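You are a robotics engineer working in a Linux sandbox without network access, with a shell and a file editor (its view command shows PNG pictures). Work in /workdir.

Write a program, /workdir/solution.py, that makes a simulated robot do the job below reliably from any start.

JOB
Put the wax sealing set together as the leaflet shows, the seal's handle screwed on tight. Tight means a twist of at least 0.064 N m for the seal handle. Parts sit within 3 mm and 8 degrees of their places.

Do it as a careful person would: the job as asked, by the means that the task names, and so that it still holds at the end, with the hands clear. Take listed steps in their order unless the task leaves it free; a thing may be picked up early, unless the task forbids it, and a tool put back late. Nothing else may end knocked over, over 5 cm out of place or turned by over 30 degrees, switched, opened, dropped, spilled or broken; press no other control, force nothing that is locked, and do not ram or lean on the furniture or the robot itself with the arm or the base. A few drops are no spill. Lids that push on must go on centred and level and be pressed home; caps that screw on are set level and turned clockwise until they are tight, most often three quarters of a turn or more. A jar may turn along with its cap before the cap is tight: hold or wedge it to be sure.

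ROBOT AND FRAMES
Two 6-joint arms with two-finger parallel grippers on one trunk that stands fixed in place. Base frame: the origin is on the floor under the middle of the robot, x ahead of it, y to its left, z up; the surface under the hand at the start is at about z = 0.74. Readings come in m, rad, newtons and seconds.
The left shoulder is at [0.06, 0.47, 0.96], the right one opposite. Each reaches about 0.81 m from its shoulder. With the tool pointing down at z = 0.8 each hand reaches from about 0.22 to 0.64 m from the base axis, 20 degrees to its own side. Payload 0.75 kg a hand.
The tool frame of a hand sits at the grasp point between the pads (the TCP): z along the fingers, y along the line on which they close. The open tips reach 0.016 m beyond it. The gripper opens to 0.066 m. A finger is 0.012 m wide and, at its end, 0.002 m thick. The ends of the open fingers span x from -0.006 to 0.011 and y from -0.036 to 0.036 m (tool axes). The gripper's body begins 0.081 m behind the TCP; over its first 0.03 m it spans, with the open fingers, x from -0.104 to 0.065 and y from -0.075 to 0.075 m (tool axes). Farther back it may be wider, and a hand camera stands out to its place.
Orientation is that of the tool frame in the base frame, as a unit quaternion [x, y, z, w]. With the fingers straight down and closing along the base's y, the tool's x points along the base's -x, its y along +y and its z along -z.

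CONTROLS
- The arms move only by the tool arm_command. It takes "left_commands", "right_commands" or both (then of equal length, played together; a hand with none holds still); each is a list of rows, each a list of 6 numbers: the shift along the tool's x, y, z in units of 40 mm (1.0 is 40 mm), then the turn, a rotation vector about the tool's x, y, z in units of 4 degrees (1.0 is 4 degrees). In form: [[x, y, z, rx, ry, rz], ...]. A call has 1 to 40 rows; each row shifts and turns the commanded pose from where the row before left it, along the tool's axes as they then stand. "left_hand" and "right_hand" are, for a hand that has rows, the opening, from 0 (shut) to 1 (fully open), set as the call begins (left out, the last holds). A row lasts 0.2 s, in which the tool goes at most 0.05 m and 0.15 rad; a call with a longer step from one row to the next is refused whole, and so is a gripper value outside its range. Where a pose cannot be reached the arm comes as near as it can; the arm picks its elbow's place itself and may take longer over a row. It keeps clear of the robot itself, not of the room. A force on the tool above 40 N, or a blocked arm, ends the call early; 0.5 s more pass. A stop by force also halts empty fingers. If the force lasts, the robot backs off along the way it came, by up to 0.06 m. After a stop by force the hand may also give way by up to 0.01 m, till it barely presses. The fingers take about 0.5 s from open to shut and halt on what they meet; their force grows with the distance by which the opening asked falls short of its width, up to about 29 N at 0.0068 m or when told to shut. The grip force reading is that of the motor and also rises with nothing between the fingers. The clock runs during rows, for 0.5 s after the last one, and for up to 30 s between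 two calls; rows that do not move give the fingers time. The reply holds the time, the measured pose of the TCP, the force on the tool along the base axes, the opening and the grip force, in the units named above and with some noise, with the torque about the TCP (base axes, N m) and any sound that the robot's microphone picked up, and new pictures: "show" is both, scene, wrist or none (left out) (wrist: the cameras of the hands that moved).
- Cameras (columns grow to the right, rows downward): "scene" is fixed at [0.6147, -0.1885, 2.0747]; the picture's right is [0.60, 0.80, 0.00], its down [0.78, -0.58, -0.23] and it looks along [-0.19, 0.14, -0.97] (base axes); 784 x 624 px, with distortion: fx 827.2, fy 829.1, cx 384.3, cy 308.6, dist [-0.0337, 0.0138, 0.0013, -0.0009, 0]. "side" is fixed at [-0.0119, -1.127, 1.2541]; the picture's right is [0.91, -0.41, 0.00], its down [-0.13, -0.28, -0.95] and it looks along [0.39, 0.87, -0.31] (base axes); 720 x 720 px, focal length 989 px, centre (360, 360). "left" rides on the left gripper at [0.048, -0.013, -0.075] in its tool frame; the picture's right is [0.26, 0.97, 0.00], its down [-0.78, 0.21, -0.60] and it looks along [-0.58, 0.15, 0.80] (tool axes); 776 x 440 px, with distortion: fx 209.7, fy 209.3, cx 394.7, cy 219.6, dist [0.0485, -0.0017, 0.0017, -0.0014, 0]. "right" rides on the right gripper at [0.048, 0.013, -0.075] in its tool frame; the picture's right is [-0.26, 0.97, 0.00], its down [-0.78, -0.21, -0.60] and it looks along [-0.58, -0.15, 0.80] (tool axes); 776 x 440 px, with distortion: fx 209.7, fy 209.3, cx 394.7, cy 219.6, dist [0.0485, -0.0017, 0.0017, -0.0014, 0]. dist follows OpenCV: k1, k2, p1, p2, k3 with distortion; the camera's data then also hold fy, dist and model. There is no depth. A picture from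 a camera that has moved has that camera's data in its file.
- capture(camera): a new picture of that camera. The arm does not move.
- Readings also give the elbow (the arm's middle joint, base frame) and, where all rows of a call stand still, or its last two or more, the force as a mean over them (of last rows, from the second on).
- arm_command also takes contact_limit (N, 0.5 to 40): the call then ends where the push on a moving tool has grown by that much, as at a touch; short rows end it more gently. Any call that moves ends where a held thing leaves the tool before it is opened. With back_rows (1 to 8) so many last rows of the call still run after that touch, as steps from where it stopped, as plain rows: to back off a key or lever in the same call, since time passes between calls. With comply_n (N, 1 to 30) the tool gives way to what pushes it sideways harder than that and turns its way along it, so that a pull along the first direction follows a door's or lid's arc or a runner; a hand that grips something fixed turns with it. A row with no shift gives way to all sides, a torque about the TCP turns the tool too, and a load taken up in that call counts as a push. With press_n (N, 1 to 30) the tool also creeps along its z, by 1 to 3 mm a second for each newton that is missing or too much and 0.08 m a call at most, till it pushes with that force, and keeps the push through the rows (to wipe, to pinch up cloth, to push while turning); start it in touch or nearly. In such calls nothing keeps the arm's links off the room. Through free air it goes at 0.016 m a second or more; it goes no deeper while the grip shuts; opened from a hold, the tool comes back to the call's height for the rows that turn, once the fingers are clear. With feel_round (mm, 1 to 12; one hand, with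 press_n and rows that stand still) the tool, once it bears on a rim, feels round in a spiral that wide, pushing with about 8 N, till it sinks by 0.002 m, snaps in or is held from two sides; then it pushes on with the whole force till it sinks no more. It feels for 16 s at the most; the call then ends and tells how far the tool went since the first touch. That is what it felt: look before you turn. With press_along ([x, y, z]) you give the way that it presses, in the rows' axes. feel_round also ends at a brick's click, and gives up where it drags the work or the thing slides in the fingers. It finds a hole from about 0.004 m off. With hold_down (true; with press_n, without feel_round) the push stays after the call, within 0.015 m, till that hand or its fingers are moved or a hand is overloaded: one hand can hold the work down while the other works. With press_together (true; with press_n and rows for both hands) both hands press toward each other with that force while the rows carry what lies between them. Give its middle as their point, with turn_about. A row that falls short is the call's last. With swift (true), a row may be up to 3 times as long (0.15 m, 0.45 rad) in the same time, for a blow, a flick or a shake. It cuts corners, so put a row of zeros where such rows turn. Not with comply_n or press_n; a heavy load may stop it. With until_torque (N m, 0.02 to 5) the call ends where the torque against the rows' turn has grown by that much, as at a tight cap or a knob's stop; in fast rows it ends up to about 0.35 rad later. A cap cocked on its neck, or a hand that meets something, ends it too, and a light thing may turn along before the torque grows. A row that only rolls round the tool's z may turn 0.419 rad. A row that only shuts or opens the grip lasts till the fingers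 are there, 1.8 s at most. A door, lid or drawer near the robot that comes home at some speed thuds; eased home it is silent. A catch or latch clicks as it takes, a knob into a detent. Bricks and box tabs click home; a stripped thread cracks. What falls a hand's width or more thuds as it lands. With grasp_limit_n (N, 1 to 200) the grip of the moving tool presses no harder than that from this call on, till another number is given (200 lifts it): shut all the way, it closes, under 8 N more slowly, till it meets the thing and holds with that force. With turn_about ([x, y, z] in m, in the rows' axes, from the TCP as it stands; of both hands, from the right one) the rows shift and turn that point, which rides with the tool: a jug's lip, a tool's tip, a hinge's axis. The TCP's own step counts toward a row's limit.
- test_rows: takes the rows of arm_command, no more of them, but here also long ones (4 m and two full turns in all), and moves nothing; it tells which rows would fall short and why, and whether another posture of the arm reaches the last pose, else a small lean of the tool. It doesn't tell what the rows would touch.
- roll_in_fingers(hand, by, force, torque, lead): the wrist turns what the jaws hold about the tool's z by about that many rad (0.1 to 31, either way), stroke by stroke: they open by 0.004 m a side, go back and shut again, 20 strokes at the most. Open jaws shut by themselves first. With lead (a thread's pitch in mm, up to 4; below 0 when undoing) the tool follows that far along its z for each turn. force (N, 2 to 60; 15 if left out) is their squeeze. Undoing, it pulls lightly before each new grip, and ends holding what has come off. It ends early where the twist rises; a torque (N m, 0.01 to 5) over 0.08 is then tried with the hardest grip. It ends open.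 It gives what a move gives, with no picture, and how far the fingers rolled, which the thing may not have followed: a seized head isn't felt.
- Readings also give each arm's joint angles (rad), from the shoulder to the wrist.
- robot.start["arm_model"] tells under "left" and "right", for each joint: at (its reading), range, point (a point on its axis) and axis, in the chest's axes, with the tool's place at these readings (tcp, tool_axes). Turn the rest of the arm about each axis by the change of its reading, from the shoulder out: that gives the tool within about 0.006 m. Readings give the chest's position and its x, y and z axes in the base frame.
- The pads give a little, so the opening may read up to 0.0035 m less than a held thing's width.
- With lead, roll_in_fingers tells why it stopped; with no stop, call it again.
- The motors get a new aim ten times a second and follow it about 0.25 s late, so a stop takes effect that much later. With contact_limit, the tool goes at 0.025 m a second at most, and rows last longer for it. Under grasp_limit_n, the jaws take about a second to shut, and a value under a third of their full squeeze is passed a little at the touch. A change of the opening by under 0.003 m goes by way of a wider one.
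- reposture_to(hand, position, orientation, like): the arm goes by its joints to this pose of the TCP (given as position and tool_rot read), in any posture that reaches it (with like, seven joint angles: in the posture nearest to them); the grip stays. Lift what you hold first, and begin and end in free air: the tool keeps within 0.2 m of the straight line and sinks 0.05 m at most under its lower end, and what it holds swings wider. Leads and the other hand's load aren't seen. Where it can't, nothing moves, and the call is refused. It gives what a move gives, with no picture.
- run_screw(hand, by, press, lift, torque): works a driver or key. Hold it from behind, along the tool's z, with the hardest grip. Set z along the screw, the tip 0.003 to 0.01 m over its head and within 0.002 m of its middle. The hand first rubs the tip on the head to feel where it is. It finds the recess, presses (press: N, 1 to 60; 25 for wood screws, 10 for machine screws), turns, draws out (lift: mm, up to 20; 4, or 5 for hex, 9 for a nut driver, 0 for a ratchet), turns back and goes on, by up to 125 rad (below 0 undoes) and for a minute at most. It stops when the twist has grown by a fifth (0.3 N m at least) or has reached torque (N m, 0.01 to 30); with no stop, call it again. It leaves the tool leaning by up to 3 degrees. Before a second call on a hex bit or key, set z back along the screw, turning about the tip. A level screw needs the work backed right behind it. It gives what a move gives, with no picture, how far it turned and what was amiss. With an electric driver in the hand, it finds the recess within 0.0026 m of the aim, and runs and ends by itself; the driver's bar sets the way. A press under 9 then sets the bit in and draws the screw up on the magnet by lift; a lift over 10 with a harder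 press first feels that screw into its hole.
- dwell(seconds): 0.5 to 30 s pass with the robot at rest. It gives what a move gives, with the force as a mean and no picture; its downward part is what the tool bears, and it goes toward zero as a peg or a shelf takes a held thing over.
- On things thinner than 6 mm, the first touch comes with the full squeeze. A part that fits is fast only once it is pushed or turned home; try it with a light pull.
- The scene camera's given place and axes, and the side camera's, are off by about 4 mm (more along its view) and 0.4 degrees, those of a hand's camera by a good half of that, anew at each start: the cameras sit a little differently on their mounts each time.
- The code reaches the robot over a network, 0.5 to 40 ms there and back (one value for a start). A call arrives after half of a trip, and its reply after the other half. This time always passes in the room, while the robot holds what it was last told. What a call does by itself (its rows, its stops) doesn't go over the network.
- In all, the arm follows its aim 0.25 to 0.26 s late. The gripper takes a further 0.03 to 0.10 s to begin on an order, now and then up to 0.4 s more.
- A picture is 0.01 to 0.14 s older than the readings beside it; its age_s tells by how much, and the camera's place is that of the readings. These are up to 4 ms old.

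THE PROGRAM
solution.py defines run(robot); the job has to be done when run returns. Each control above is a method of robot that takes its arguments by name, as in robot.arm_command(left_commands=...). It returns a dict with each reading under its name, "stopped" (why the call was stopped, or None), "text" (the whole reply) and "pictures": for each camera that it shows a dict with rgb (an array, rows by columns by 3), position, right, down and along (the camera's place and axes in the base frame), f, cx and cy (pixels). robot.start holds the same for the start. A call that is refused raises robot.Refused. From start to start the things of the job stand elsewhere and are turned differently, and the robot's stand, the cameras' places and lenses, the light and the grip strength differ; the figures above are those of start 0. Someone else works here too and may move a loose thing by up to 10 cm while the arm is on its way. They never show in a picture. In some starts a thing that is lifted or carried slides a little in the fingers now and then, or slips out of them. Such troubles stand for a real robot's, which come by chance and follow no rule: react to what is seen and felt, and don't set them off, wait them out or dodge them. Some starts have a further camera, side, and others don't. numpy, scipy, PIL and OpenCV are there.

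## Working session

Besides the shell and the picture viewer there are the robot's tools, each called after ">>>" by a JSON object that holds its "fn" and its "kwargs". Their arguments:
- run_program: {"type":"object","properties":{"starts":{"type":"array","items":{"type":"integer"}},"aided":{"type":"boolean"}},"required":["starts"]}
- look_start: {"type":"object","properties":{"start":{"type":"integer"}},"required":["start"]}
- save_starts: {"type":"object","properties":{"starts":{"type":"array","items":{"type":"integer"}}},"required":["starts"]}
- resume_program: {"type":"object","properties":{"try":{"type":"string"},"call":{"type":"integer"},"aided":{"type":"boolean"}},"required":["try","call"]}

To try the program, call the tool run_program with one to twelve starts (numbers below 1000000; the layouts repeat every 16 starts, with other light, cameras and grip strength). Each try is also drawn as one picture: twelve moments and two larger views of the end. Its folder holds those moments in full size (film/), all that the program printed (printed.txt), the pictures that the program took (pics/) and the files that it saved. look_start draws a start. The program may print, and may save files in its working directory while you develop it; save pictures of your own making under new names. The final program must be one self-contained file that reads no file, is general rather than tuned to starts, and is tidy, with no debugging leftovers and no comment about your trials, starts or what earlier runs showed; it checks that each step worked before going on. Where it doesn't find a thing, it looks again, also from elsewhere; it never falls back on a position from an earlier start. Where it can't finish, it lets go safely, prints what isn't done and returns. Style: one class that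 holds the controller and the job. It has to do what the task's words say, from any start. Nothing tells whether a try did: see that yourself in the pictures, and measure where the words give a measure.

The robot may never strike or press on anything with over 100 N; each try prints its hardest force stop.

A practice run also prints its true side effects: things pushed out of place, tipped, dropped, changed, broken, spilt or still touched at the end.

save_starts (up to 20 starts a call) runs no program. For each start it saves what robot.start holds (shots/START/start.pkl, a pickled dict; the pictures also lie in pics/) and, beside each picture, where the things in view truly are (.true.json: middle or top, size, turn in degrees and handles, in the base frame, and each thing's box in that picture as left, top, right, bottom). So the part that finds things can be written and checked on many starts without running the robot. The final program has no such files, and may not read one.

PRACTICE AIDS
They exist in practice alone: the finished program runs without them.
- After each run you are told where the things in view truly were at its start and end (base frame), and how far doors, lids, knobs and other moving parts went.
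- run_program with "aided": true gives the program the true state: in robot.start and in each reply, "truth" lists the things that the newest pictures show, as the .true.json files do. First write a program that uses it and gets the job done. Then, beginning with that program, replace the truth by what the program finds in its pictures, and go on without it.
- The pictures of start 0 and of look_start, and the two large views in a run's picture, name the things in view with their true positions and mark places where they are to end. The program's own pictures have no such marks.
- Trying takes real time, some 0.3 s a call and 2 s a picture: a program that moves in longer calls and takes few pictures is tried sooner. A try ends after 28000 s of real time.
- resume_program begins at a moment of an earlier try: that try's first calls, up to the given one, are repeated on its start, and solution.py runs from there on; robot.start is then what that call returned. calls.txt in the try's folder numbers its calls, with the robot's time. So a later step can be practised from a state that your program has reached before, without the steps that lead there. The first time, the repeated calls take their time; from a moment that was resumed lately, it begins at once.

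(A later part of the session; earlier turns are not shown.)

```bash
cd /workdir && cat src/a_scene.py
```

```text
# ------------------------------------------------------------------ the table from above

GRAIN, CORNER, EXTENT = 1.5 * MM, np.array([0.78, 0.48]), (640, 380)
DARK_WOOD, LIGHT_WOOD = [(0.22, -0.13, -0.5, 0.1, 0.09, 0.35)], [(0.19, -0.28, 0.08, 0.09, 0.1, 0.25)]
WHITE, RED = [(0.02, -0.04, 0.45, 0.08, 0.1, 0.17)], [(0.65, -0.1, -0.8, 0.25, 0.18, 0.45)]
BRASS = [(0.25, -1.0, -0.1, 0.15, 0.3, 0.55), (0.1, -0.5, 0.45, 0.15, 0.3, 0.15), *WHITE]
BARE = [(0, 0, -0.15, 0.06, 0.06, 0.4)]


def looks(tint, patches, period, *rests, gaps=()):
    """How a thing shows from above: its colour at these points, after what turn it looks the same, how it lies.

    A tint lists log(red / green), log(blue / green) and log(green) against the table, then their tolerances.
    A rest is a height and a pitch (mm, degrees). Gaps are points at which it has another colour.
    """
    return SimpleNamespace(tint=np.array(tint), patches=np.array(patches) * MM, gaps=np.reshape(gaps, (-1, 3)) * MM,
                           period=period * DEG, rests=[pose((0, 0, z * MM), rot((0, pitch * DEG, 0))) for z, pitch in rests])


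def circle(radius, height, count=8):
    return radius * heading((np.arange(count) + 0.5) * 2 * np.pi / count) + height * UP


LOOKS = {
    "board": looks(DARK_WOOD, list(product((15, 30, 75), (-35, -22, 22, 35), [14])), 360, (0, 0),
                   gaps=STOVE + circle(10, 12)),
    "rack": looks(LIGHT_WOOD, list(product((-84, -46, 0, 46, 84), (-18, 18), [11.7])), 180, (0, 0)),
    "ring": looks(DARK_WOOD, circle(23, 9.7), 120, (0, 0), gaps=HOLES + 8 * UP),
    "spoon": looks(RED, circle(6, -5), 360, (15, 6.6)),
    "tealight": looks(WHITE, circle(11, 15), 0, (0, 0)),
    "handle": looks(RED, circle(5, 52), 0, (0, 0), (7, 83.5)),
    "head": looks(BRASS, circle(8, 12), 90, (0, 0)),
    **dict.fromkeys(PILLARS, looks(BRASS, [(0, 0, z) for z in range(12, 45, 8)], 0, (6, 90), (0, 0))),
}


def on_table(column, row):
    return np.stack(np.broadcast_arrays(CORNER[0] - GRAIN * row, CORNER[1] - GRAIN * column, TABLE), -1)


def lifted(points, eye, height):
    """Where the rays from eye to these points pass that high over the table."""
    return eye + (points - eye) * (1 - height / (eye[2] - TABLE))


def overhead(view, T):
    """The view of a camera at T, redrawn as if it looked straight down, with its colours against the table's."""
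    points = on_table(*np.meshgrid(*map(np.arange, EXTENT)))
    source = project(view, apply(inv(T), points)).astype(np.float32)
    cy, cx = (CORNER - T[:2, 3]) / GRAIN
    top = make_view(dict(rgb=cv2.remap(view.rgb, source, None, cv2.INTER_CUBIC), position=T[:3, 3], cx=cx, cy=cy,
                         right=(0, -1, 0), down=(-1, 0, 0), along=(0, 0, -1), f=(T[2, 3] - TABLE) / GRAIN))
    top.masked[~shows(view, source)] = 1
    colours = np.log(top.tones + 8) @ np.array([[1, 0, 0], [-1, -1, 1], [0, 1, 0]], np.float32)
    middle = (np.abs(points[..., :2] - (0.47, 0)) < (0.12, 0.3)).all(-1) & (top.masked == 0)
    top.colours = colours - np.median(colours[middle], 0)
    return top


def tinted(colours, tint):
    """How well colours fit a tint, from 0 to 1."""
    return np.max([np.exp(-0.5 * (((colours - t[:3]) / t[3:]) ** 2).sum(-1)) for t in np.array(tint, np.float32)], 0)


def likely_places(top, name, rest):
    """The poses on the table at which a thing, resting that way, best fits the view from above."""
    look, eye, body = LOOKS[name], top.given[:3, 3], SHAPES[name]
    period = look.period if tilt_of(rest) < 0.5 else 2 * np.pi
    anchor = apply(rest, look.patches.mean(0))
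    centred = pose(anchor * [-1, -1, 0]) @ rest
    reach = norm(apply(centred, body.skin)[:, :2]).max()
    half = int(reach / GRAIN / (1 - 0.07 / (eye[2] - TABLE))) + 16
    layers = [np.maximum(edge_maps(top, 1) @ np.float32(way[:2]), -0.05) for way in circle(1, 0, 12)]
    colour = tinted(top.colours, look.tint)
    layers = np.pad(layers + [0.4 * colour, -0.2 * cv2.blur(colour, (3, 3))], ((0, 0), (half, half), (half, half)))
    unmasked = SimpleNamespace(**{**vars(top), "masked": 0 * top.masked})
    best, yaws = np.zeros((2, *EXTENT[::-1]), np.float32)
    for yaw in np.linspace(0, period, int(period * reach / (3 * GRAIN)) + 1, endpoint=False):
        T = inv(top.given) @ flat(*np.clip(eye[:2], (0.4, -0.1), (0.5, 0.1)), TABLE, yaw) @ centred
        rows = outline(unmasked, body, T)
        pixels, normals = edge_pixels(top, T, rows[::len(rows) // 150 + 1])
        ways = np.floor(np.arctan2(*normals.T[::-1]) / np.pi * 12).astype(int) % 12
        patches, gaps = (project(top, apply(T, points)) for points in (look.patches, look.gaps))
        score = 0
        for at, kinds in ((pixels, ways), (patches, [12] * len(patches)), (gaps, [13] * len(gaps))):
            at = np.clip(np.rint(at - project(top, apply(T, look.patches.mean(0)))).astype(int) + half, 0, 2 * half)
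            score += sum(layers[k, y:y + EXTENT[1], x:x + EXTENT[0]] for k, (x, y) in zip(kinds, at)) / max(1, len(at))
        yaws[score > best], best = yaw, np.maximum(best, score)
    peaks = np.argwhere((best == cv2.dilate(best, np.ones((15, 15)))) & (best > 0.3))
    for row, column in peaks[np.argsort(-best[tuple(peaks.T)])[:15]]:
        yield flat(*lifted(on_table(column, row), eye, anchor[2])[:2], TABLE, yaws[row, column]) @ centred


def leaflet_foot(top, board):
    """How far ahead the leaflet stands: the first long edge across the table behind the board."""
    far, y = apply(board, SHAPES["board"].skin)[:, 0].max(), np.linspace(-0.17, 0.17, 110)
    feet, slants = np.arange(far + 0.008, far + 0.16, GRAIN), np.linspace(-0.1, 0.1, 21)
    x = feet[:, None, None] + slants[:, None] * y
    pixels = np.stack(np.broadcast_arrays(CORNER[1] - board[1, 3] - y, CORNER[0] - x), -1) / GRAIN
    level = -cv2.remap(edge_maps(top, 1)[..., 0], pixels.reshape(-1, len(y), 2).astype(np.float32), None, cv2.INTER_LINEAR)
    lines = level.mean(1).reshape(x.shape[:2]).max(1)
    return feet[np.argmax(lines > max(0.2, 0.5 * lines.max()))]
```

```bash
cd /workdir && cat src/b_belief.py
```

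```text
BLOCKS = [hand + suffix for hand in SIDES for suffix in (" joints", "", " camera")] + ["scene", *SHAPES]
SLOT = {name: slice(6 * i, 6 * i + 6) for i, name in enumerate(BLOCKS)}
FIT_DOUBT, NO_DOUBT = spread(0.1, 0.1), spread(0, 0)
SHIFTED, SLID = spread((4, 4, 0.3), (0.3, 0.3, 6)), spread((2.5, 0.3, 2.5), (1, 7, 1))
FOUND, PLAIN = 0.55, 0.75
RELEASE, STROKE_OPENING = 0.014, 0.04
FIRM_TWIST, ROLL_FRICTION = 0.12, 0.03


class Assembler:
    """The controller and the job. A step that fails raises RuntimeError, and is tried again."""

    def __init__(self, robot):
        self.robot, self.reply = robot, robot.start
        self.rng = np.random.default_rng(0)
        self.local, self.parent = {}, {}
        self.cov = np.zeros((6 * len(BLOCKS),) * 2)
        self.offset = {hand: np.zeros(6) for hand in SIDES}
        self.joints = {hand: self.read_joints(hand) for hand in SIDES}
        self.aim = {hand: self.joints[hand].copy() for hand in SIDES}
        self.lag = {hand: SAG.copy() for hand in SIDES}
        self.way = {hand: np.zeros(6) for hand in SIDES}
        for hand in SIDES:
            self.suppose(hand, None, pose(), spread(1, 0.2))
            self.suppose(hand + " camera", hand, MOUNTS[hand], spread(2.3, 0.2))
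            self.loosen(hand + " joints", np.diag(np.repeat([1.2, 2.8], 3) * DEG) ** 2)
        self.suppose("scene", None, make_view(robot.start["pictures"]["scene"]).given, spread((4, 4, 7), 0.4))
        self.calibrated, self.aligned, self.lost, self.missed = set(), set(), set(SHAPES), []
        self.tight = self.inspected = False
        self.clutter, self.ground, self.leaflet = np.zeros((0, 3)), np.zeros((0, 3)), 0.59

    # -------------------------------------------------------------- the belief

    def suppose(self, name, parent, T, doubt):
        """Forgets what was known of a thing and takes it to be at T in its parent's frame."""
        self.local[name], self.parent[name] = T, parent
        self.cov[SLOT[name]] = self.cov[:, SLOT[name]] = 0
        self.loosen(name, doubt)

    def loosen(self, name, doubt):
        self.cov[SLOT[name], SLOT[name]] += doubt

    def frame(self, name):
        """A thing's pose in the base frame, and how it moves (at the base's origin) with the belief."""
        J = np.zeros((6, len(self.cov)))
        if name is None:
            return pose(), J
        if name in SIDES:
            q = self.joints[name] + self.offset[name]
            outer, J[:, SLOT[name + " joints"]] = forward(name, q)[0], jacobian(name, q, np.zeros(3))
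        else:
            outer, J = self.frame(self.parent[name])
        T = outer @ self.local[name]
        J[:, SLOT[name]] = lever(-T[:3, 3]) @ np.kron(np.eye(2), outer[:3, :3])
        return T, J

    def where(self, name):
        return self.frame(name)[0]

    def relative(self, name, other):
        """A thing's pose in another's frame, and how a step of it there follows from the belief."""
        (T, J), (U, K) = self.frame(name), self.frame(other)
        return inv(U) @ T, np.kron(np.eye(2), U[:3, :3].T) @ lever(T[:3, 3]) @ (J - K)

    def attach(self, name, parent):
        """From now on the thing moves with this parent."""
        change = np.eye(len(self.cov))
        self.local[name], change[SLOT[name]] = self.relative(name, parent)
        self.parent[name], self.cov = parent, change @ self.cov @ change.T

    def correct(self, name, other, found, information):
        """Takes in that a thing is at the pose found in another's frame, with that information."""
        total = np.zeros(len(self.cov))
        for _ in range(3):
            T, J = self.relative(name, other)
            gain = self.cov @ J.T
            doubt = J @ gain + FIT_DOUBT
            change = gain @ np.linalg.solve(doubt, gap(T, found) + J @ total) - total
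            total += change
            for hand in SIDES:
                self.offset[hand] += change[SLOT[hand + " joints"]]
            for thing in self.local:
                self.local[thing] = nudge(self.local[thing], change[SLOT[thing]])
        self.cov -= gain @ np.linalg.solve(np.eye(6) + information @ doubt, information) @ gain.T
        self.cov = (self.cov + self.cov.T) / 2

    def read_joints(self, hand):
        return backward(hand, pose(self.reply[hand + "_position"],
                                   Rotation.from_quat(self.reply[hand + "_tool_rot"]).as_matrix()))

    def width(self, hand):
        return self.reply[hand + "_grip_width"]

    def note_joints(self, hand, q):
        """The arm has gone to these readings; the farther it went, the less is known of its errors."""
        change = np.abs(q - self.joints[hand])
        self.joints[hand] = q
        self.loosen(hand + " joints", np.diag(np.minimum(change, 0.6)) * (0.15 * DEG) ** 2)
        kept = np.exp(-change @ [2, 2, 1, 0.5, 0.5, 0.3])
        self.cov[SLOT[hand]] *= kept
        self.cov[:, SLOT[hand]] *= kept
        self.local[hand] = nudge(pose(), kept * gap(pose(), self.local[hand]))
        self.loosen(hand, (1 - kept ** 2) * spread(1, 0.2) + spread(0.1, 0.02))

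    # -------------------------------------------------------------- seeing

    def parts(self):
        return [name for name in SHAPES if name in self.local]

    def edges_of(self, view, name, T=None):
        """The edge rows that the view should show of a thing, where it is believed to be or at T."""
        back = inv(self.where(view.camera))
        others = [(SHAPES[other], back @ self.where(other)) for other in self.parts() if other != name]
        return outline(view, SHAPES[name], back @ (self.where(name) if T is None else T), others)

    def measure(self, view, name, rows, extra=NO_DOUBT):
        """Fits a thing's edge rows to the picture, within the belief's doubt and an extra one of its own."""
        T, J = self.relative(name, view.camera)
        own = J[:, SLOT[name]]
        fit = locate(view, T, rows, J @ self.cov @ J.T + own @ extra @ own.T, self.rng)
        fit.extra = extra
        return fit

    def accept(self, view, name, fit):
        self.loosen(name, fit.extra)
        self.correct(name, view.camera, fit.pose, fit.information)

    def take_in(self, view, needed=()):
        """Matches every part that the view shows enough of, the plainest first; gives those found.

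        A needed part that fits poorly is sought more widely.
        """
        counts = {name: len(self.edges_of(view, name)) for name in self.parts()}
        found = []
        for name in sorted(counts, key=counts.get, reverse=True):
            if counts[name] < 20 or len(rows := self.edges_of(view, name)) < 20:
                continue
            fit = self.measure(view, name, rows)
            for scale in (0, 1, 5) if name in needed else ():
                if fit.share < (0.9 if scale == 1 else PLAIN):
                    wider = self.measure(view, name, rows, scale * (SLID if self.parent[name] in SIDES else SHIFTED))
                    fit = wider if wider.share > max(fit.share + 0.08, FOUND + 0.02 * scale) else fit
            if fit.share >= (FOUND if name in needed else PLAIN):
                self.accept(view, name, fit)
                found.append(name)
        return found

    def find_fingers(self, view, hand):
        """Finds how the camera sits on the hand from the fingers' edges."""
        ends = both_fingers(FINGER_EDGES, self.width(hand)).reshape(-1, 2, 3)
        rows = np.array([(a + t * (b - a), unit(b - a), 0 * a) for a, b in ends for t in np.linspace(0, 1, 20)])
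        fit = self.measure(view, hand, rows)
        if fit.share >= PLAIN:
            self.accept(view, hand, fit)
            self.calibrated.add(hand)

    def capture(self, camera):
        """A new view from the scene camera with the arms masked, or from a hand's with its fingers masked."""
        view = make_view(self.robot.capture(camera=camera)["pictures"][camera])
        view.camera = camera + " camera" * (camera in SIDES)
        if camera in SIDES:
            self.note_joints(camera, backward(camera, view.given @ inv(MOUNTS[camera])))
            if camera not in self.calibrated:
                self.find_fingers(view, camera)
            for finger in apply(inv(self.local[view.camera]), both_fingers(FINGER, self.width(camera))):
                for k in range(len(finger) - 1):
                    mask_hull(view, finger[k:k + 2], 3)
        for hand in SIDES if camera == "scene" else ():
            back, joints = inv(self.where(camera)), forward(hand, self.joints[hand])[1]
            for box in [*HOUSING, *both_fingers(FINGER, self.width(hand))]:
                mask_hull(view, apply(back @ self.where(hand), box), 7)
            for link in (joints[1:3], joints[2:4], np.array([joints[4], apply(self.where(hand), -0.13 * UP)])):
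                mask_hull(view, apply(back, link), 42)
        return view

    def look(self, hand, *needed):
        """Takes a picture with a hand's camera into the belief; it has to show the needed parts."""
        if name := self.held(hand):
            self.loosen(name, spread(0.15, 0.3))
        found = self.take_in(self.capture(hand), needed)
        if missing := set(needed) - set(found):
            self.lost |= missing
            self.missed += [(name, self.where(name)[:2, 3]) for name in missing]
            raise RuntimeError("not where it should be: " + ", ".join(sorted(missing)))
        return found
```

```bash
cd /workdir && cat src/c_move.py src/d_find.py
```

```text
    # -------------------------------------------------------------- moving

    def send(self, hand, aims, still=0, **options):
        """Plays joint aims as rows."""
        rows, T = [], forward(hand, self.aim[hand])[0]
        for q in aims:
            U = forward(hand, q)[0]
            step = gap(T, U)
            count = int(max(norm(step[:3]) / 0.045, norm(step[3:]) / 0.14)) + 1
            for _ in range(count):
                rows.append((np.r_[step[:3] @ T[:3, :3] / 0.04, step[3:] @ T[:3, :3] / (4 * DEG)] / count).tolist())
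                T = nudge(T, step / count)
            self.aim[hand] = q
        rows += [[0.0] * 6] * still
        for start in range(0, len(rows), 40):
            self.take_reply(self.robot.arm_command(**{hand + "_commands": rows[start:start + 40]}, **options))
            if why := self.reply["stopped"]:
                self.anchor(hand)
                raise RuntimeError(why)

    def take_reply(self, reply):
        self.reply = reply
        for hand in SIDES:
            self.note_joints(hand, self.read_joints(hand))

    def anchor(self, hand):
        """After a stop the commanded pose is unknown: commands the pose where the arm stands."""
        self.aim[hand] = self.joints[hand] + self.lag[hand]
        T = forward(hand, self.aim[hand])[0]
        self.take_reply(self.robot.reposture_to(hand=hand, position=T[:3, 3].tolist(),
                                                orientation=Rotation.from_matrix(T[:3, :3]).as_quat().tolist()))

    def follow(self, hand, path, still=0, push=0.0, **options):
        """Goes through these joint readings, leading each joint by its friction, and pushing down by so many newtons.

        Without a push it learns the lag from where the arm comes to rest.
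        """
        aims, last = [], self.joints[hand]
        for q in path:
            self.way[hand] = np.where(np.abs(q - last) > 2e-4, np.sign(q - last), self.way[hand])
            load = push * jacobian(hand, q, apply(forward(hand, q)[0], TIP))[2]
            aims.append(q + self.lag[hand] + FRICTION * self.way[hand] - load / STIFFNESS)
            last = q
        self.send(hand, aims, still, **options)
        if not push:
            self.lag[hand] = np.clip(self.lag[hand] + 0.8 * (last - self.joints[hand]), SAG - 0.03, SAG + 0.03)

    def readings_for(self, hand, T):
        """What the joints read when the tool truly is at T."""
        return backward(hand, T @ inv(self.local[hand])) - self.offset[hand]

    def glide(self, hand, goal, pace=0.015, **options):
        """Takes the tool along a straight line, by pace a row."""
        T = self.where(hand)
        step = gap(T, goal)
        count = int(max(norm(step[:3]), 0.2 * norm(step[3:])) / pace) + 1
        shares = np.arange(1, count + 1) / count
        self.follow(hand, [self.within_reach(hand, nudge(T, step * share)) for share in shares], **options)

    def miss(self, hand, goal, point):
        """The step that takes a point of the tool to where it is with the tool at goal."""
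        return gap(self.where(hand) @ pose(point), goal @ pose(point))

    def creep(self, hand, miss, point):
        """One small step by miss at a point of the tool, sparing the shoulder a reversal where it can."""
        weights = 1 / np.array([0.3 * MM] * 2 + [1.5 * MM] + [0.5 * DEG] * 3)
        q = self.joints[hand]
        J = jacobian(hand, q + self.offset[hand], apply(self.where(hand), point)) * weights[:, None]
        for _ in range(2):
            step = np.linalg.solve(J.T @ J + np.eye(6) / 0.02 ** 2, J.T @ (miss * weights))
            J = J * ((step * self.way[hand] > 0) | (np.abs(step) > 0.3 * FRICTION))
        self.follow(hand, [q + step])

    def settle(self, hand, goal, point=TIP, across=0.6, height=2.0, turn=1.0):
        """Creeps until a point of the tool is within these bounds (mm, degrees) of its place at goal."""
        for _ in range(8):
            miss = self.miss(hand, goal, point)
            if norm(miss[:2]) < across * MM and abs(miss[2]) < height * MM and norm(miss[3:]) < turn * DEG:
                return True
            self.creep(hand, 0.7 * miss, point)
        return False

    def grip(self, hand, width, force=200):
        """Opens or shuts the fingers to a width and gives the width that they come to."""
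        self.send(hand, [], 4, grasp_limit_n=force, **{hand + "_hand": float(np.clip(width / JAW, 0, 1))})
        return self.width(hand)

    # -------------------------------------------------------------- keeping clear

    def held(self, hand):
        return next((name for name in self.parts() if self.parent[name] == hand), None)

    def obstacles(self, *without, clutter=True):
        """Points on everything that stands on the table."""
        skins = [apply(self.where(name), SHAPES[name].skin) for name in self.parts()
                 if name not in without and self.parent[name] not in SIDES]
        return np.concatenate([self.clutter[:None if clutter else 0], *skins])

    def room(self, T, width, obstacles):
        """How far the hand at T keeps from the obstacles, the table and the leaflet, beyond a margin."""
        corners = np.concatenate([both_fingers(FINGER, width).reshape(-1, 3), HOUSING.reshape(-1, 3)])
        points = apply(T, corners)
        behind = (self.leaflet - points[:, 0]) * np.cos(LEAFLET_LEAN) + (points[:, 2] - TABLE) * np.sin(LEAFLET_LEAN)
        room = np.min(np.minimum(points[:, 2] - TABLE, behind - 4 * MM) - 0.06 * norm(corners - TIP))
        near = apply(inv(T), obstacles[norm(obstacles - T[:3, 3]) < 0.2])
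        return min(room, np.min(-depth_in_hand(near, width) - 0.06 * norm(near - TIP), initial=1.0))

    def travel(self, hand, goal, width=None):
        """Goes up, over and down to goal, as low as is safe for the hand and what it holds."""
        name, obstacles = self.held(hand), self.obstacles()
        start, wide = self.where(hand), max(self.width(hand), width or 0)

        def clear(q):
            T = forward(hand, q + self.offset[hand])[0]
            room = self.room(T, wide, obstacles)
            if name:
                U = T @ self.local[name]
                room = min(room, apply(U, SHAPES[name].skin)[:, 2].min() - TABLE - 0.01,
                           -depth_in(SHAPES[name], apply(inv(U), obstacles)).max())
            return room

        least = min(0.016, clear(self.readings_for(hand, goal)) - 0.002, clear(self.joints[hand]) - 0.002)
        for level in min(start[2, 3], goal[2, 3]) + np.arange(0, 0.2, 0.012):
            ends = [self.within_reach(hand, raised(T, max(0, level - T[2, 3]))) for T in (start, goal)]
            count = int(np.max(np.abs(ends[1] - ends[0]) / [0.04, 0.04, 0.08, 0.1, 0.1, 0.13])) + 2
            path = np.linspace(*ends, count)
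            if min(map(clear, path)) > max(least, 0.016 if level < TABLE + 0.12 else 0):
                break
        if level > start[2, 3] + 0.003:
            self.glide(hand, raised(start, level - start[2, 3]))
        opening = {} if width is None else {hand + "_hand": min(width / JAW, 1.0)}
        ease = np.sin(np.linspace(0, np.pi / 2, int(1.3 * count) + 1)[1:]) ** 2
        self.follow(hand, path[0] + ease[:, None] * (path[-1] - path[0]), 1, **opening)
        if level > goal[2, 3] + 0.003:
            self.glide(hand, goal, still=1)

    def within_reach(self, hand, T):
        """The joint readings for T, drawn in toward the shoulder if the arm would be stretched."""
        out = (T[:3, 3] - HAND * T[:3, 2] - shoulder(hand)) * [1, 1, 0]
        for _ in range(30):
            q = self.readings_for(hand, T)
            if q[2] >= LOW[2] - 0.05:
                break
            T = nudge(T, np.r_[-0.002 * unit(out), 0, 0, 0])
        return q

    def strain(self, hand, T, margin=0.0):
        """How awkward poses are for an arm; infinite out of reach, which ends margin short of a stretched elbow."""
        q = self.readings_for(hand, T)
        strain = (np.maximum([0, 0, 1, 0, 0.6, 0] - q, 0) ** 2 @ [0, 0, 3, 0, 3, 0] + q ** 2 @ [0, 0, 0, 0.25, 0, 0.06]
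                  + 1.5 * (np.pi - tilt_of(T)) ** 2)
        return np.where(((q >= LOW + margin * np.array([1, 1, 1, 1, 0.5, 1])) & (q <= HIGH - 0.1 * margin)).all(-1), strain, np.inf)

    def park(self, hand, ahead=0.26):
        """Takes a hand out of the other's way and out of the scene camera's view of the work."""
        tip = (0.38, 0.3 * SIDES[hand], 0.87) if self.held(hand) else (ahead, (0.72 - ahead) * SIDES[hand], 0.97)
        goal = pointing(tip, (ahead - 0.22) * SIDES[hand], 0)
        if norm(self.where(hand)[:3, 3] - goal[:3, 3]) > 0.06:
            self.travel(hand, goal)

    def view_from(self, hand, point, distance):
        """Brings a hand's camera to bear on a point about that far beyond the fingertips; gives whether it could."""
        self.park(OTHER[hand])
        obstacles = self.obstacles()
        for away, lean in product(distance + np.array([0, 0.04, 0.08]), np.arange(5, 60, 5) * DEG):
            T = pointing(point, bearing(hand, point), lean) @ pose((-0.02, 0, -away))
            if self.strain(hand, T) < np.inf and self.room(T, JAW, obstacles) > 0.03:
                self.travel(hand, T, None if self.held(hand) else JAW)
                return True
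        return False

    # -------------------------------------------------------------- finding things

    def riders(self, name):
        return [other for other in self.parts() if self.parent[other] == name]

    def fit_at(self, view, name, T):
        """Fits a thing that rests near T to the picture; None if too little of it would show."""
        back = inv(self.where(view.camera))
        turn, rows = np.kron(np.eye(2), back[:3, :3]), self.edges_of(view, name, T)
        if len(rows) >= 12:
            return locate(view, back @ T, rows, turn @ spread((2, 2, 0.1), (0.1, 0.1, 3)) @ turn.T, self.rng)

    def rate(self, view, top, name, T):
        """How well a thing at T fits the picture by its edges and its colour, from 0 to 1."""
        fit = self.fit_at(view, name, T)
        if fit is None or fit.share < FOUND:
            return 0.0
        T, look = self.where(view.camera) @ fit.pose, LOOKS[name]
        pixels = np.rint(project(top, apply(inv(top.given) @ T, look.patches))).astype(int)
        column, row = np.clip(pixels, 0, np.array(EXTENT) - 1).T
        doubts = sum(other == name and norm(at - T[:2, 3]) < 0.015 for other, at in self.missed)
        doubts += 2 * any(SHAPES[other] is SHAPES[name] and norm(self.where(other)[:2, 3] - T[:2, 3]) < 0.012
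                          for other in set(self.parts()) - self.lost - {name})
        return fit.share ** 2 * np.sqrt(tinted(top.colours[row, column], look.tint).mean()) * 0.6 ** doubts

    def resting_places(self, top, name):
        """Where a thing may be, as parent, pose there and doubt: on the table, on the board or rack, or in a hole."""
        holders = [holder for holder in ("board", "rack") if holder not in self.lost and name in PARTS]
        for rest in LOOKS[name].rests:
            for T in likely_places(top, name, rest):
                middle = apply(T, LOOKS[name].patches.mean(0))
                doubt = spread((2, 2, 0.1), (0.05, 0.05, 3)) + (tilt_of(rest) > DEG) * spread(0.5, 1)
                for holder in holders:
                    body, at = SHAPES[holder], apply(inv(self.where(holder)), middle)
                    if (np.abs(at[:2]) < body.high[:2]).all():
                        eye, height = top.given[:3, 3], body.high[2] - MM
                        T = nudge(T, np.r_[(eye - middle) * height / (eye - middle)[2], 0, 0, 0])
                        doubt = spread(3, 7)
                if name == "board" and self.riders(name) and T[:3, 0] @ self.where(name)[:3, 0] < 0:
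                    T = T @ flat(0, 0, 0, np.pi)
                if middle[0] < self.leaflet or name == "board":
                    yield None, T, doubt

    def spot(self, view, top, name):
        """Seeks a thing anywhere on the table and takes it into the belief; gives whether it is found."""
        holes = [("rack", hole, spread(0.4, 0.7)) for hole in RACK_HOLES if name in PILLARS and "rack" not in self.lost]
        if self.parent.get(name) == "board":
            holes.append(("board", self.local[name], spread(1, 2)))
        merit = 0.3 if name in self.lost else max(0.3, 1.3 * self.rate(view, top, name, self.where(name)))
        for places in (holes, self.resting_places(top, name)):
            rated = [(self.rate(view, top, name, self.where(place[0]) @ place[1]), *place) for place in places]
            score, parent, T, doubt = max(rated, key=lambda place: place[0], default=[0] * 4)
            if score > merit:
                fit = self.fit_at(view, name, self.where(parent) @ T)
                self.suppose(name, parent, T, doubt + (parent is None) * spread((30, 30, 0), (0, 0, 20)))
                if fit and parent is None:
                    self.correct(name, view.camera, fit.pose, fit.information)
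                    self.loosen(name, 0.3 * doubt)
                return True
        return False

    def map_table(self, top):
        """Notes the other things on the table, and the table's own extent."""
        points = on_table(*np.meshgrid(*map(np.arange, EXTENT)))
        bare = (tinted(cv2.blur(top.colours, (3, 3)), BARE) > 0.3) & (points[..., 0] < self.leaflet - 0.004)
        bare = cv2.morphologyEx(np.uint8(bare & (top.masked == 0)), cv2.MORPH_OPEN, np.ones((5, 5)))
        regions = cv2.findContours(bare, cv2.RETR_EXTERNAL, cv2.CHAIN_APPROX_SIMPLE)[0]
        table = cv2.fillConvexPoly(0 * bare, cv2.convexHull(max(regions, key=cv2.contourArea)), 1)
        inside = cv2.distanceTransform(table, cv2.DIST_L2, 3) * GRAIN
        for name in set(self.parts()) - self.lost:
            mask_hull(top, apply(inv(top.given) @ self.where(name), SHAPES[name].skin), 4)
        other = np.uint8((inside > 0.01) & (bare == 0) & (top.masked == 0))
        other = cv2.morphologyEx(other, cv2.MORPH_OPEN, np.ones((5, 5)))
        self.clutter = lifted(points[::3, ::3][other[::3, ::3] > 0], top.given[:3, 3], 0.024)
        self.ground = points[::10, ::10][inside[::10, ::10] > 0.035]

    def review(self, camera):
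        """Checks the loose things against a new picture and seeks those that are lost or have moved."""
        view = self.capture(camera)
        seen = self.take_in(view)
        top = overhead(view, self.where(view.camera))
        for name in LOOKS:
            moved = (camera == "scene" and name not in seen and self.parent.get(name, name) is None
                     and len(self.edges_of(view, name)) > 20)
            if (name in self.lost or moved) and self.spot(view, top, name):
                self.lost.discard(name)
                if name == "board" and camera == "scene" and not len(self.ground):
                    self.leaflet = leaflet_foot(top, self.where(name))
        if camera == "scene" and "board" not in self.lost and not any(map(self.held, SIDES)):
            self.map_table(top)

    def survey(self):
        """Finds the things on the table: with the scene camera, then with the arms elsewhere, then from the hands."""
        for ahead in (0.26, 0.12):
            for hand in SIDES:
                self.park(hand, ahead)
            self.review("scene")
            if not self.lost:
                return
        for hand, y in product(SIDES, (0.05, 0.25)):
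            if self.lost and self.view_from(hand, np.array([0.45, y * SIDES[hand], TABLE]), 0.18):
                self.review(hand)
        if self.lost:
            raise RuntimeError("cannot find: " + ", ".join(sorted(self.lost)))

    def align(self, hand):
        """Learns an arm's errors from what its camera shows of the board and the rack."""
        seen = []
        for name, distance in [("board", 0.13), ("rack", 0.1), ("board", 0.18), ("rack", 0.16)]:
            if len(seen) < 2 and self.view_from(hand, self.where(name)[:3, 3], distance):
                seen += {name} & set(self.look(hand))
        if not seen:
            raise RuntimeError(f"the {hand} hand's camera does not find the board")
        self.aligned.add(hand)
```

```bash
cd /workdir && cat src/e_hand.py src/f_job.py
```

```text
    # -------------------------------------------------------------- taking and putting

    def plan(self, name, start, ends):
        """The easiest hand, grasp and end for taking a part from start (None: as it is held) to one of the ends."""
        kind, obstacles, cramps = PARTS[name], self.obstacles(name), {}
        hands, grasps = ([self.parent[name]], inv(self.local[name])[None]) if start is None else (SIDES, kind.grasps)

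        def cramp(T, width):
            key = (np.round(T, 3) + 0).tobytes(), width
            if key not in cramps:
                room = self.room(T, width, obstacles)
                cramps[key] = np.inf if room < -2.5 * MM else max(0, 1 - room / (2 * MM)) ** 2
            return cramps[key]

        best = SimpleNamespace(cost=np.inf)
        for hand in hands:
            costs = self.strain(hand, ends[:, None] @ grasps, 0.06 * (start is not None))
            if start is not None:
                costs = costs + self.strain(hand, start @ grasps, 0.06)
            for end, grasp in zip(*np.unravel_index(np.argsort(costs, None), costs.shape)):
                cost = costs[end, grasp]
                if cost >= best.cost:
                    break
                if start is not None:
                    cost += cramp(start @ grasps[grasp], kind.opening)
                if cost < best.cost:
                    cost += cramp(ends[end] @ grasps[grasp], kind.width + RELEASE)
                if cost < best.cost:
                    best = SimpleNamespace(cost=cost, hand=hand, grasp=grasps[grasp], end=end)
        return best

    def plan_stopover(self, name, start):
        """The easiest plan by way of a place on the bare table, where the part is set down and taken anew."""
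        look, turns = LOOKS[name], inv(PARTS[name].seats[0]) @ PARTS[name].seats
        others, ground = cKDTree(self.obstacles(name)[:, :2]), cKDTree(self.ground[:, :2])
        middle = self.ground[np.abs(self.ground[:, 1]) < 0.25]
        best, tried = SimpleNamespace(cost=np.inf), 0
        for point in self.rng.permutation(np.repeat(middle, 4, 0)):
            place = flat(*point, self.rng.uniform(0, 2 * np.pi)) @ look.rests[0]
            skin = apply(place, SHAPES[name].skin)[:, :2]
            if tried < 30 + 150 / len(turns) and others.query(skin)[0].min() > 0.012 and ground.query(skin)[0].max() < 0.025:
                tried += 1
                plan = self.plan(name, start, place @ turns)
                if plan.cost < best.cost:
                    plan.place = place @ turns[plan.end]
                    onward = self.plan(name, place, self.where("board") @ PARTS[name].seats).cost
                    plan.cost += onward if start is not None else min(onward, 50)
                    best = min(best, plan, key=lambda plan: plan.cost)
        return best

    def holds(self, hand, name):
        return abs(self.width(hand) + MM - PARTS[name].width) < 0.005

    def take(self, name, hand, grasp):
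        """Picks a part up, and checks by the fingers' width and a picture that the hand has it."""
        def goal(height=0.0):
            return raised(self.where(name) @ grasp, height)

        over = apply(self.where(name), SHAPES[name].skin)[:, 2].max() - apply(goal(), TIP)[2]
        self.park(OTHER[hand])
        self.travel(hand, goal(over + 0.03), JAW)
        self.loosen(name, spread((0.5, 0.5, 0), (0, 0, 10 if name == "ring" else 1)))
        self.look(hand, name)
        self.glide(hand, goal(over + 0.008), still=1, **{hand + "_hand": PARTS[name].opening / JAW})
        self.look(hand, name)
        self.glide(hand, goal(0.004), 0.006)
        self.look(hand)
        self.settle(hand, goal(), across=0.8, height=1.3)
        self.attach(name, hand)
        self.grip(hand, 0)
        self.local[name][1, 3] -= apply(self.local[name] @ grasp, TIP)[1]
        self.loosen(name, spread(1, 2.5))
        if not self.holds(hand, name):
            raise RuntimeError(f"the fingers have missed the {name}")
        self.glide(hand, raised(self.where(hand), 0.02), 0.006)
        self.look(hand, name)

    def offset_under(self, name):
        """How far the tops of the parts that carry this one stand off their places on the board."""
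        tops = [apply(self.local[other], SHAPES[other].high * UP) - PARTS[other].seats[0, :3, 3]
                for other in UNDER.get(name, ())]
        return np.mean(tops or [0 * UP], 0) * [1, 1, 0]

    def sink(self, hand, goal, point, entry, across):
        """Lowers a held part in small steps, only while it is in line, until it is down or something bears it."""
        owed, free = 0.0, self.lag[hand].copy()
        for _ in range(18):
            miss = self.miss(hand, goal, point)
            height = -miss[2]
            if height < -0.7 * MM:
                break
            lined = norm(miss[:2]) < across * MM or height < entry - 1.5 * MM
            miss = 0.7 * miss
            miss[2] = -2.2 * MM if lined else min(0, entry + 2 * MM - height)
            self.creep(hand, miss, point)
            went = height + self.miss(hand, goal, point)[2]
            owed = max(0, owed - miss[2] - went) * (1 if went < MM else 0.5)
            if owed < 2 * MM:
                free = self.lag[hand].copy()
            if owed > 9 * MM or (went < 0.3 * MM and owed > 3 * MM and self.reply[hand + "_contact_force"][2] > 7):
                break
        self.lag[hand] = free

    def put(self, name, parent, seat):
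        """Sets the held part on a seat in the parent's frame, trying again where it catches, and lets go."""
        hand, needed = self.parent[name], {name, parent or name}
        entry, across = (PARTS[name].entry, 0.6) if parent else (0.0, 3)
        aside = 0 * UP

        def goal(height=0.0):
            shift = aside + self.offset_under(name) if parent else aside
            return raised(self.where(parent) @ pose(shift) @ seat, height) @ inv(self.local[name])

        self.park(OTHER[hand])
        self.travel(hand, goal(entry + 0.018))
        self.loosen(name, spread(0.5, 1.5))
        self.look(hand, *needed)
        for aside in np.r_[np.zeros((2, 3)), circle(0.8 * MM, 0, 4)]:
            self.glide(hand, goal(entry + 0.008), 0.005)
            self.look(hand, *needed)
            self.settle(hand, goal(entry + 0.003), self.local[name][:3, 3], across)
            self.look(hand, *needed)
            self.sink(hand, goal(), self.local[name][:3, 3], entry, across)
            self.loosen(name, spread(0.5, 1))
            self.look(hand, *needed)
            if not parent or -self.miss(hand, goal(), self.local[name][:3, 3])[2] < max(1.5 * MM, entry / 3):
                break
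            self.loosen(name, spread(0.3, 0.7))
        self.let_go(name, parent)

    def let_go(self, name, parent):
        """Releases a part, lifts the hand off it and looks how it has come to rest."""
        hand = self.parent[name]
        self.follow(hand, [self.joints[hand]])
        self.attach(name, parent)
        self.grip(hand, self.width(hand) + RELEASE)
        self.loosen(name, spread(1, 2))
        self.lift_clear(hand, name)
        self.look(hand, name)

    def lift_clear(self, hand, name):
        top = apply(self.where(name), SHAPES[name].skin)[:, 2].max()
        self.lag[hand] = SAG.copy()
        self.glide(hand, raised(self.where(hand), max(0.02, top + 0.015 - apply(self.where(hand), TIP)[2])), 0.008, still=1)

    def set_down(self, name):
        """Puts a held part on the bare table."""
        plan = self.plan_stopover(name, None)
        if plan.cost == np.inf:
            raise RuntimeError(f"there is no place to set the {name} down")
        self.put(name, None, plan.place)

    # -------------------------------------------------------------- screwing

    def plan_strokes(self):
        """The hand, its grasp and its azimuths, in clockwise order, for the widest stroke about the handle."""
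        at, obstacles, options = self.where("handle")[:3, 3], self.obstacles("handle"), []
        for hand, lean in product(SIDES, np.arange(0, 56, 5) * DEG):
            grasp = pointing(KNOB, 0, lean) @ pose(TIP - PAD)
            azimuths = bearing(hand, at) + np.arange(90, -91, -5) * DEG
            poses = np.array([flat(*at, azimuth) @ grasp for azimuth in azimuths])
            free = (self.strain(hand, poses, 0.17) < np.inf) & [self.room(T, STROKE_OPENING, obstacles) > 0 for T in poses]
            for run in np.split(azimuths[free], np.flatnonzero(np.diff(np.flatnonzero(free)) > 1) + 1):
                options.append((len(run) * (np.cos(lean) - 0.3), hand, grasp, run))
        _, hand, grasp, azimuths = max(options, key=lambda option: option[0])
        if len(azimuths) < 7:
            raise RuntimeError("no hand can turn the handle")
        return hand, grasp, azimuths

    def stroke(self, hand, steps):
        """Grips the handle and turns it clockwise by steps of 5 degrees, pressing down; gives whether it is firm."""
        stride = 1 if self.local["handle"][2, 3] < HANDLE_HOME + 0.9 * MM else 3
        start, axis = self.where(hand), pose(self.where("handle")[:3, 3])
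        self.grip(hand, 0)
        if not self.holds(hand, "handle"):
            raise RuntimeError("the fingers have missed the handle")
        firm = 0
        for first in range(0, steps, stride):
            goals = [axis @ flat(0, 0, 0, -5 * DEG * (k + 1)) @ inv(axis) @ start
                     for k in range(first, min(first + stride, steps))]
            self.follow(hand, self.readings_for(hand, np.array(goals)), push=6)
            T = self.where(hand)
            miss = self.miss(hand, goals[-1], PAD) * [1, 1, 0, 1, 1, 1]
            self.lag[hand] += 0.6 * np.linalg.solve(jacobian(hand, self.joints[hand], apply(T, PAD)), miss)
            twist = (self.reply[hand + "_ft_torque"] @ forward(hand, self.joints[hand])[0][:3, 2] + ROLL_FRICTION) / T[2, 2]
            firm = firm + 1 if twist >= FIRM_TWIST else 0
            if firm == 2:
                break
        self.grip(hand, STROKE_OPENING)
        return firm == 2

    def screw(self):
        """Turns the handle down stroke by stroke, until two strokes in a row find it firm on the head."""
        hand, grasp, azimuths = self.plan_strokes()
        first, firm, turned = self.local["handle"][2, 3], 0, 0.0

        def goal(azimuth):
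            return flat(*self.where("handle")[:3, 3], azimuth) @ grasp

        self.park(OTHER[hand])
        self.travel(hand, raised(goal(azimuths[0]), 0.04), STROKE_OPENING)
        self.look(hand, "handle", "board")
        self.glide(hand, raised(goal(azimuths[0]), 0.003), 0.006)
        while turned < 14 * np.pi:
            self.look(hand, "handle", "board")
            height = self.local["handle"][2, 3]
            if not self.seated("handle") or not self.seated("head"):
                raise RuntimeError("the seal has left its place")
            if firm >= 2 and height < HANDLE_HOME + 0.7 * MM:
                self.tight = True
                break
            ahead = azimuths[len(azimuths) // 4 if firm else 0:]
            self.settle(hand, goal(ahead[0]), PAD, across=1, height=3, turn=2)
            firm = firm + 1 if self.stroke(hand, len(ahead) - 1) else 0
            turned += ahead[0] - ahead[-1]
            self.loosen("handle", spread((0.4, 0.4, 1), 0.5))
            self.loosen("board", spread((1.5, 1.5, 0), (0, 0, 3)))
            now = np.argmin([norm(gap(self.where(hand), goal(azimuth))[3:]) for azimuth in azimuths])
            back = np.linspace(azimuths[now], azimuths[len(azimuths) // 4 if firm else 0], now // 2 + 2)
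            self.follow(hand, [self.readings_for(hand, goal(azimuth)) for azimuth in back], 1)
        self.lift_clear(hand, "handle")
        if not self.tight:
            raise RuntimeError("the handle does not get tight")

    # -------------------------------------------------------------- the job

    def seated(self, name):
        """Whether a part is believed to sit in its place on the board."""
        if name in self.lost or self.parent[name] != "board":
            return False
        kind = PARTS[name]
        off = inv(kind.seats[0]) @ self.local[name]
        lowest = HANDLE_HOME - kind.seats[0, 2, 3] if name == "handle" else 0
        return (norm(off[:2, 3]) < 2.7 * MM and lowest - 3 * MM < off[2, 3] < 1.8 * MM and tilt_of(off) < 5 * DEG
                and (kind.turns < 20 * DEG or abs(wrap(yaw_of(off), kind.turns)) < 6 * DEG))

    def undone(self):
        """The parts that are not in their places, in the leaflet's order; the farthest pillar goes first."""
        if "board" not in self.local:
            return list(PARTS)
        board = self.where("board")
        pillars = sorted(PILLARS, key=lambda name: -(board @ PARTS[name].seats[0])[0, 3])
        return [name for name in ("tealight", *pillars, "ring", "spoon", "head", "handle") if not self.seated(name)]

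    def fit(self, name):
        """Brings a part to its place on the board, or a stage nearer where no hand can do that in one go."""
        seats = PARTS[name].seats
        if self.parent[name] not in SIDES:
            plan = self.plan(name, self.where(name), self.where("board") @ seats)
            if plan.cost > 2.5 and (stopover := self.plan_stopover(name, self.where(name))).cost + 0.5 < plan.cost:
                self.take(name, stopover.hand, stopover.grasp)
                return self.put(name, None, stopover.place)
            if plan.cost == np.inf:
                raise RuntimeError(f"no hand can take the {name}")
            self.take(name, plan.hand, plan.grasp)
        plan = self.plan(name, None, self.where("board") @ seats)
        if plan.cost == np.inf:
            return self.set_down(name)
        self.put(name, "board", seats[plan.end])
        if self.seated(name) and name != "handle":
            T = self.local[name]
            self.suppose(name, "board", flat(*T[:2, 3], seats[0, 2, 3], yaw_of(T)), spread((0.4, 0.4, 0.15), (0.6, 0.6, 1)))

    def inspect(self):
        """Looks the finished set over from both sides; every part has to show in its place."""
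        unseen = set(PARTS)
        for name in PARTS:
            self.loosen(name, spread(0.5, 1))
        for hand in SIDES:
            if unseen and self.view_from(hand, raised(self.where("board"), 0.03)[:3, 3], 0.09):
                unseen -= set(self.look(hand, "board"))
        self.lost |= unseen - {"tealight"}
        self.inspected = not self.undone()

    def recover(self):
        """After a failed step: frees the hands of what they do not really hold, lifts them, and looks anew."""
        for hand in SIDES:
            self.lag[hand] = SAG.copy()
            if (name := self.held(hand)) and not self.holds(hand, name):
                self.attach(name, None)
                self.lost.add(name)
            elif name:
                self.lost.discard(name)
            if not self.held(hand) and self.width(hand) < JAW - RELEASE:
                self.grip(hand, self.width(hand) + RELEASE)
            if (height := TABLE + 0.11 - apply(self.where(hand), TIP)[2]) > 0:
                self.glide(hand, raised(self.where(hand), height), 0.01)
        self.survey()

    def advance(self):
        """Does the next thing that the job needs."""
        undone = self.undone()
        if self.lost:
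            self.survey()
        elif hands := [hand for hand in SIDES if hand not in self.aligned]:
            self.align(hands[0])
        elif spare := [name for name in map(self.held, SIDES) if name and name not in undone[:1]]:
            self.set_down(spare[0])
        elif undone:
            self.fit(undone[0])
        elif not self.tight:
            self.screw()
        else:
            self.inspect()

    def run(self):
        failed, failures = False, 0
        for _ in range(60):
            if self.inspected or failures > 12:
                break
            try:
                self.recover() if failed else self.advance()
                failed = False
            except (RuntimeError, self.robot.Refused) as trouble:
                print("Step failed:", trouble)
                failed, failures = True, failures + 1
        self.finish()

    def finish(self):
        """Lets go of what is still held, takes the hands away and tells what is not done."""
        for hand in SIDES:
            try:
                if name := self.held(hand):
                    self.set_down(name)
                self.park(hand)
            except (RuntimeError, self.robot.Refused) as trouble:
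                print(f"The {hand} hand could not withdraw:", trouble)
        undone = self.undone() + ["tightening the handle"] * (not self.tight)
        print("Not done: " + ", ".join(undone) if undone else "The set is together and the handle is tight.")


def run(robot):
    Assembler(robot).run()
```

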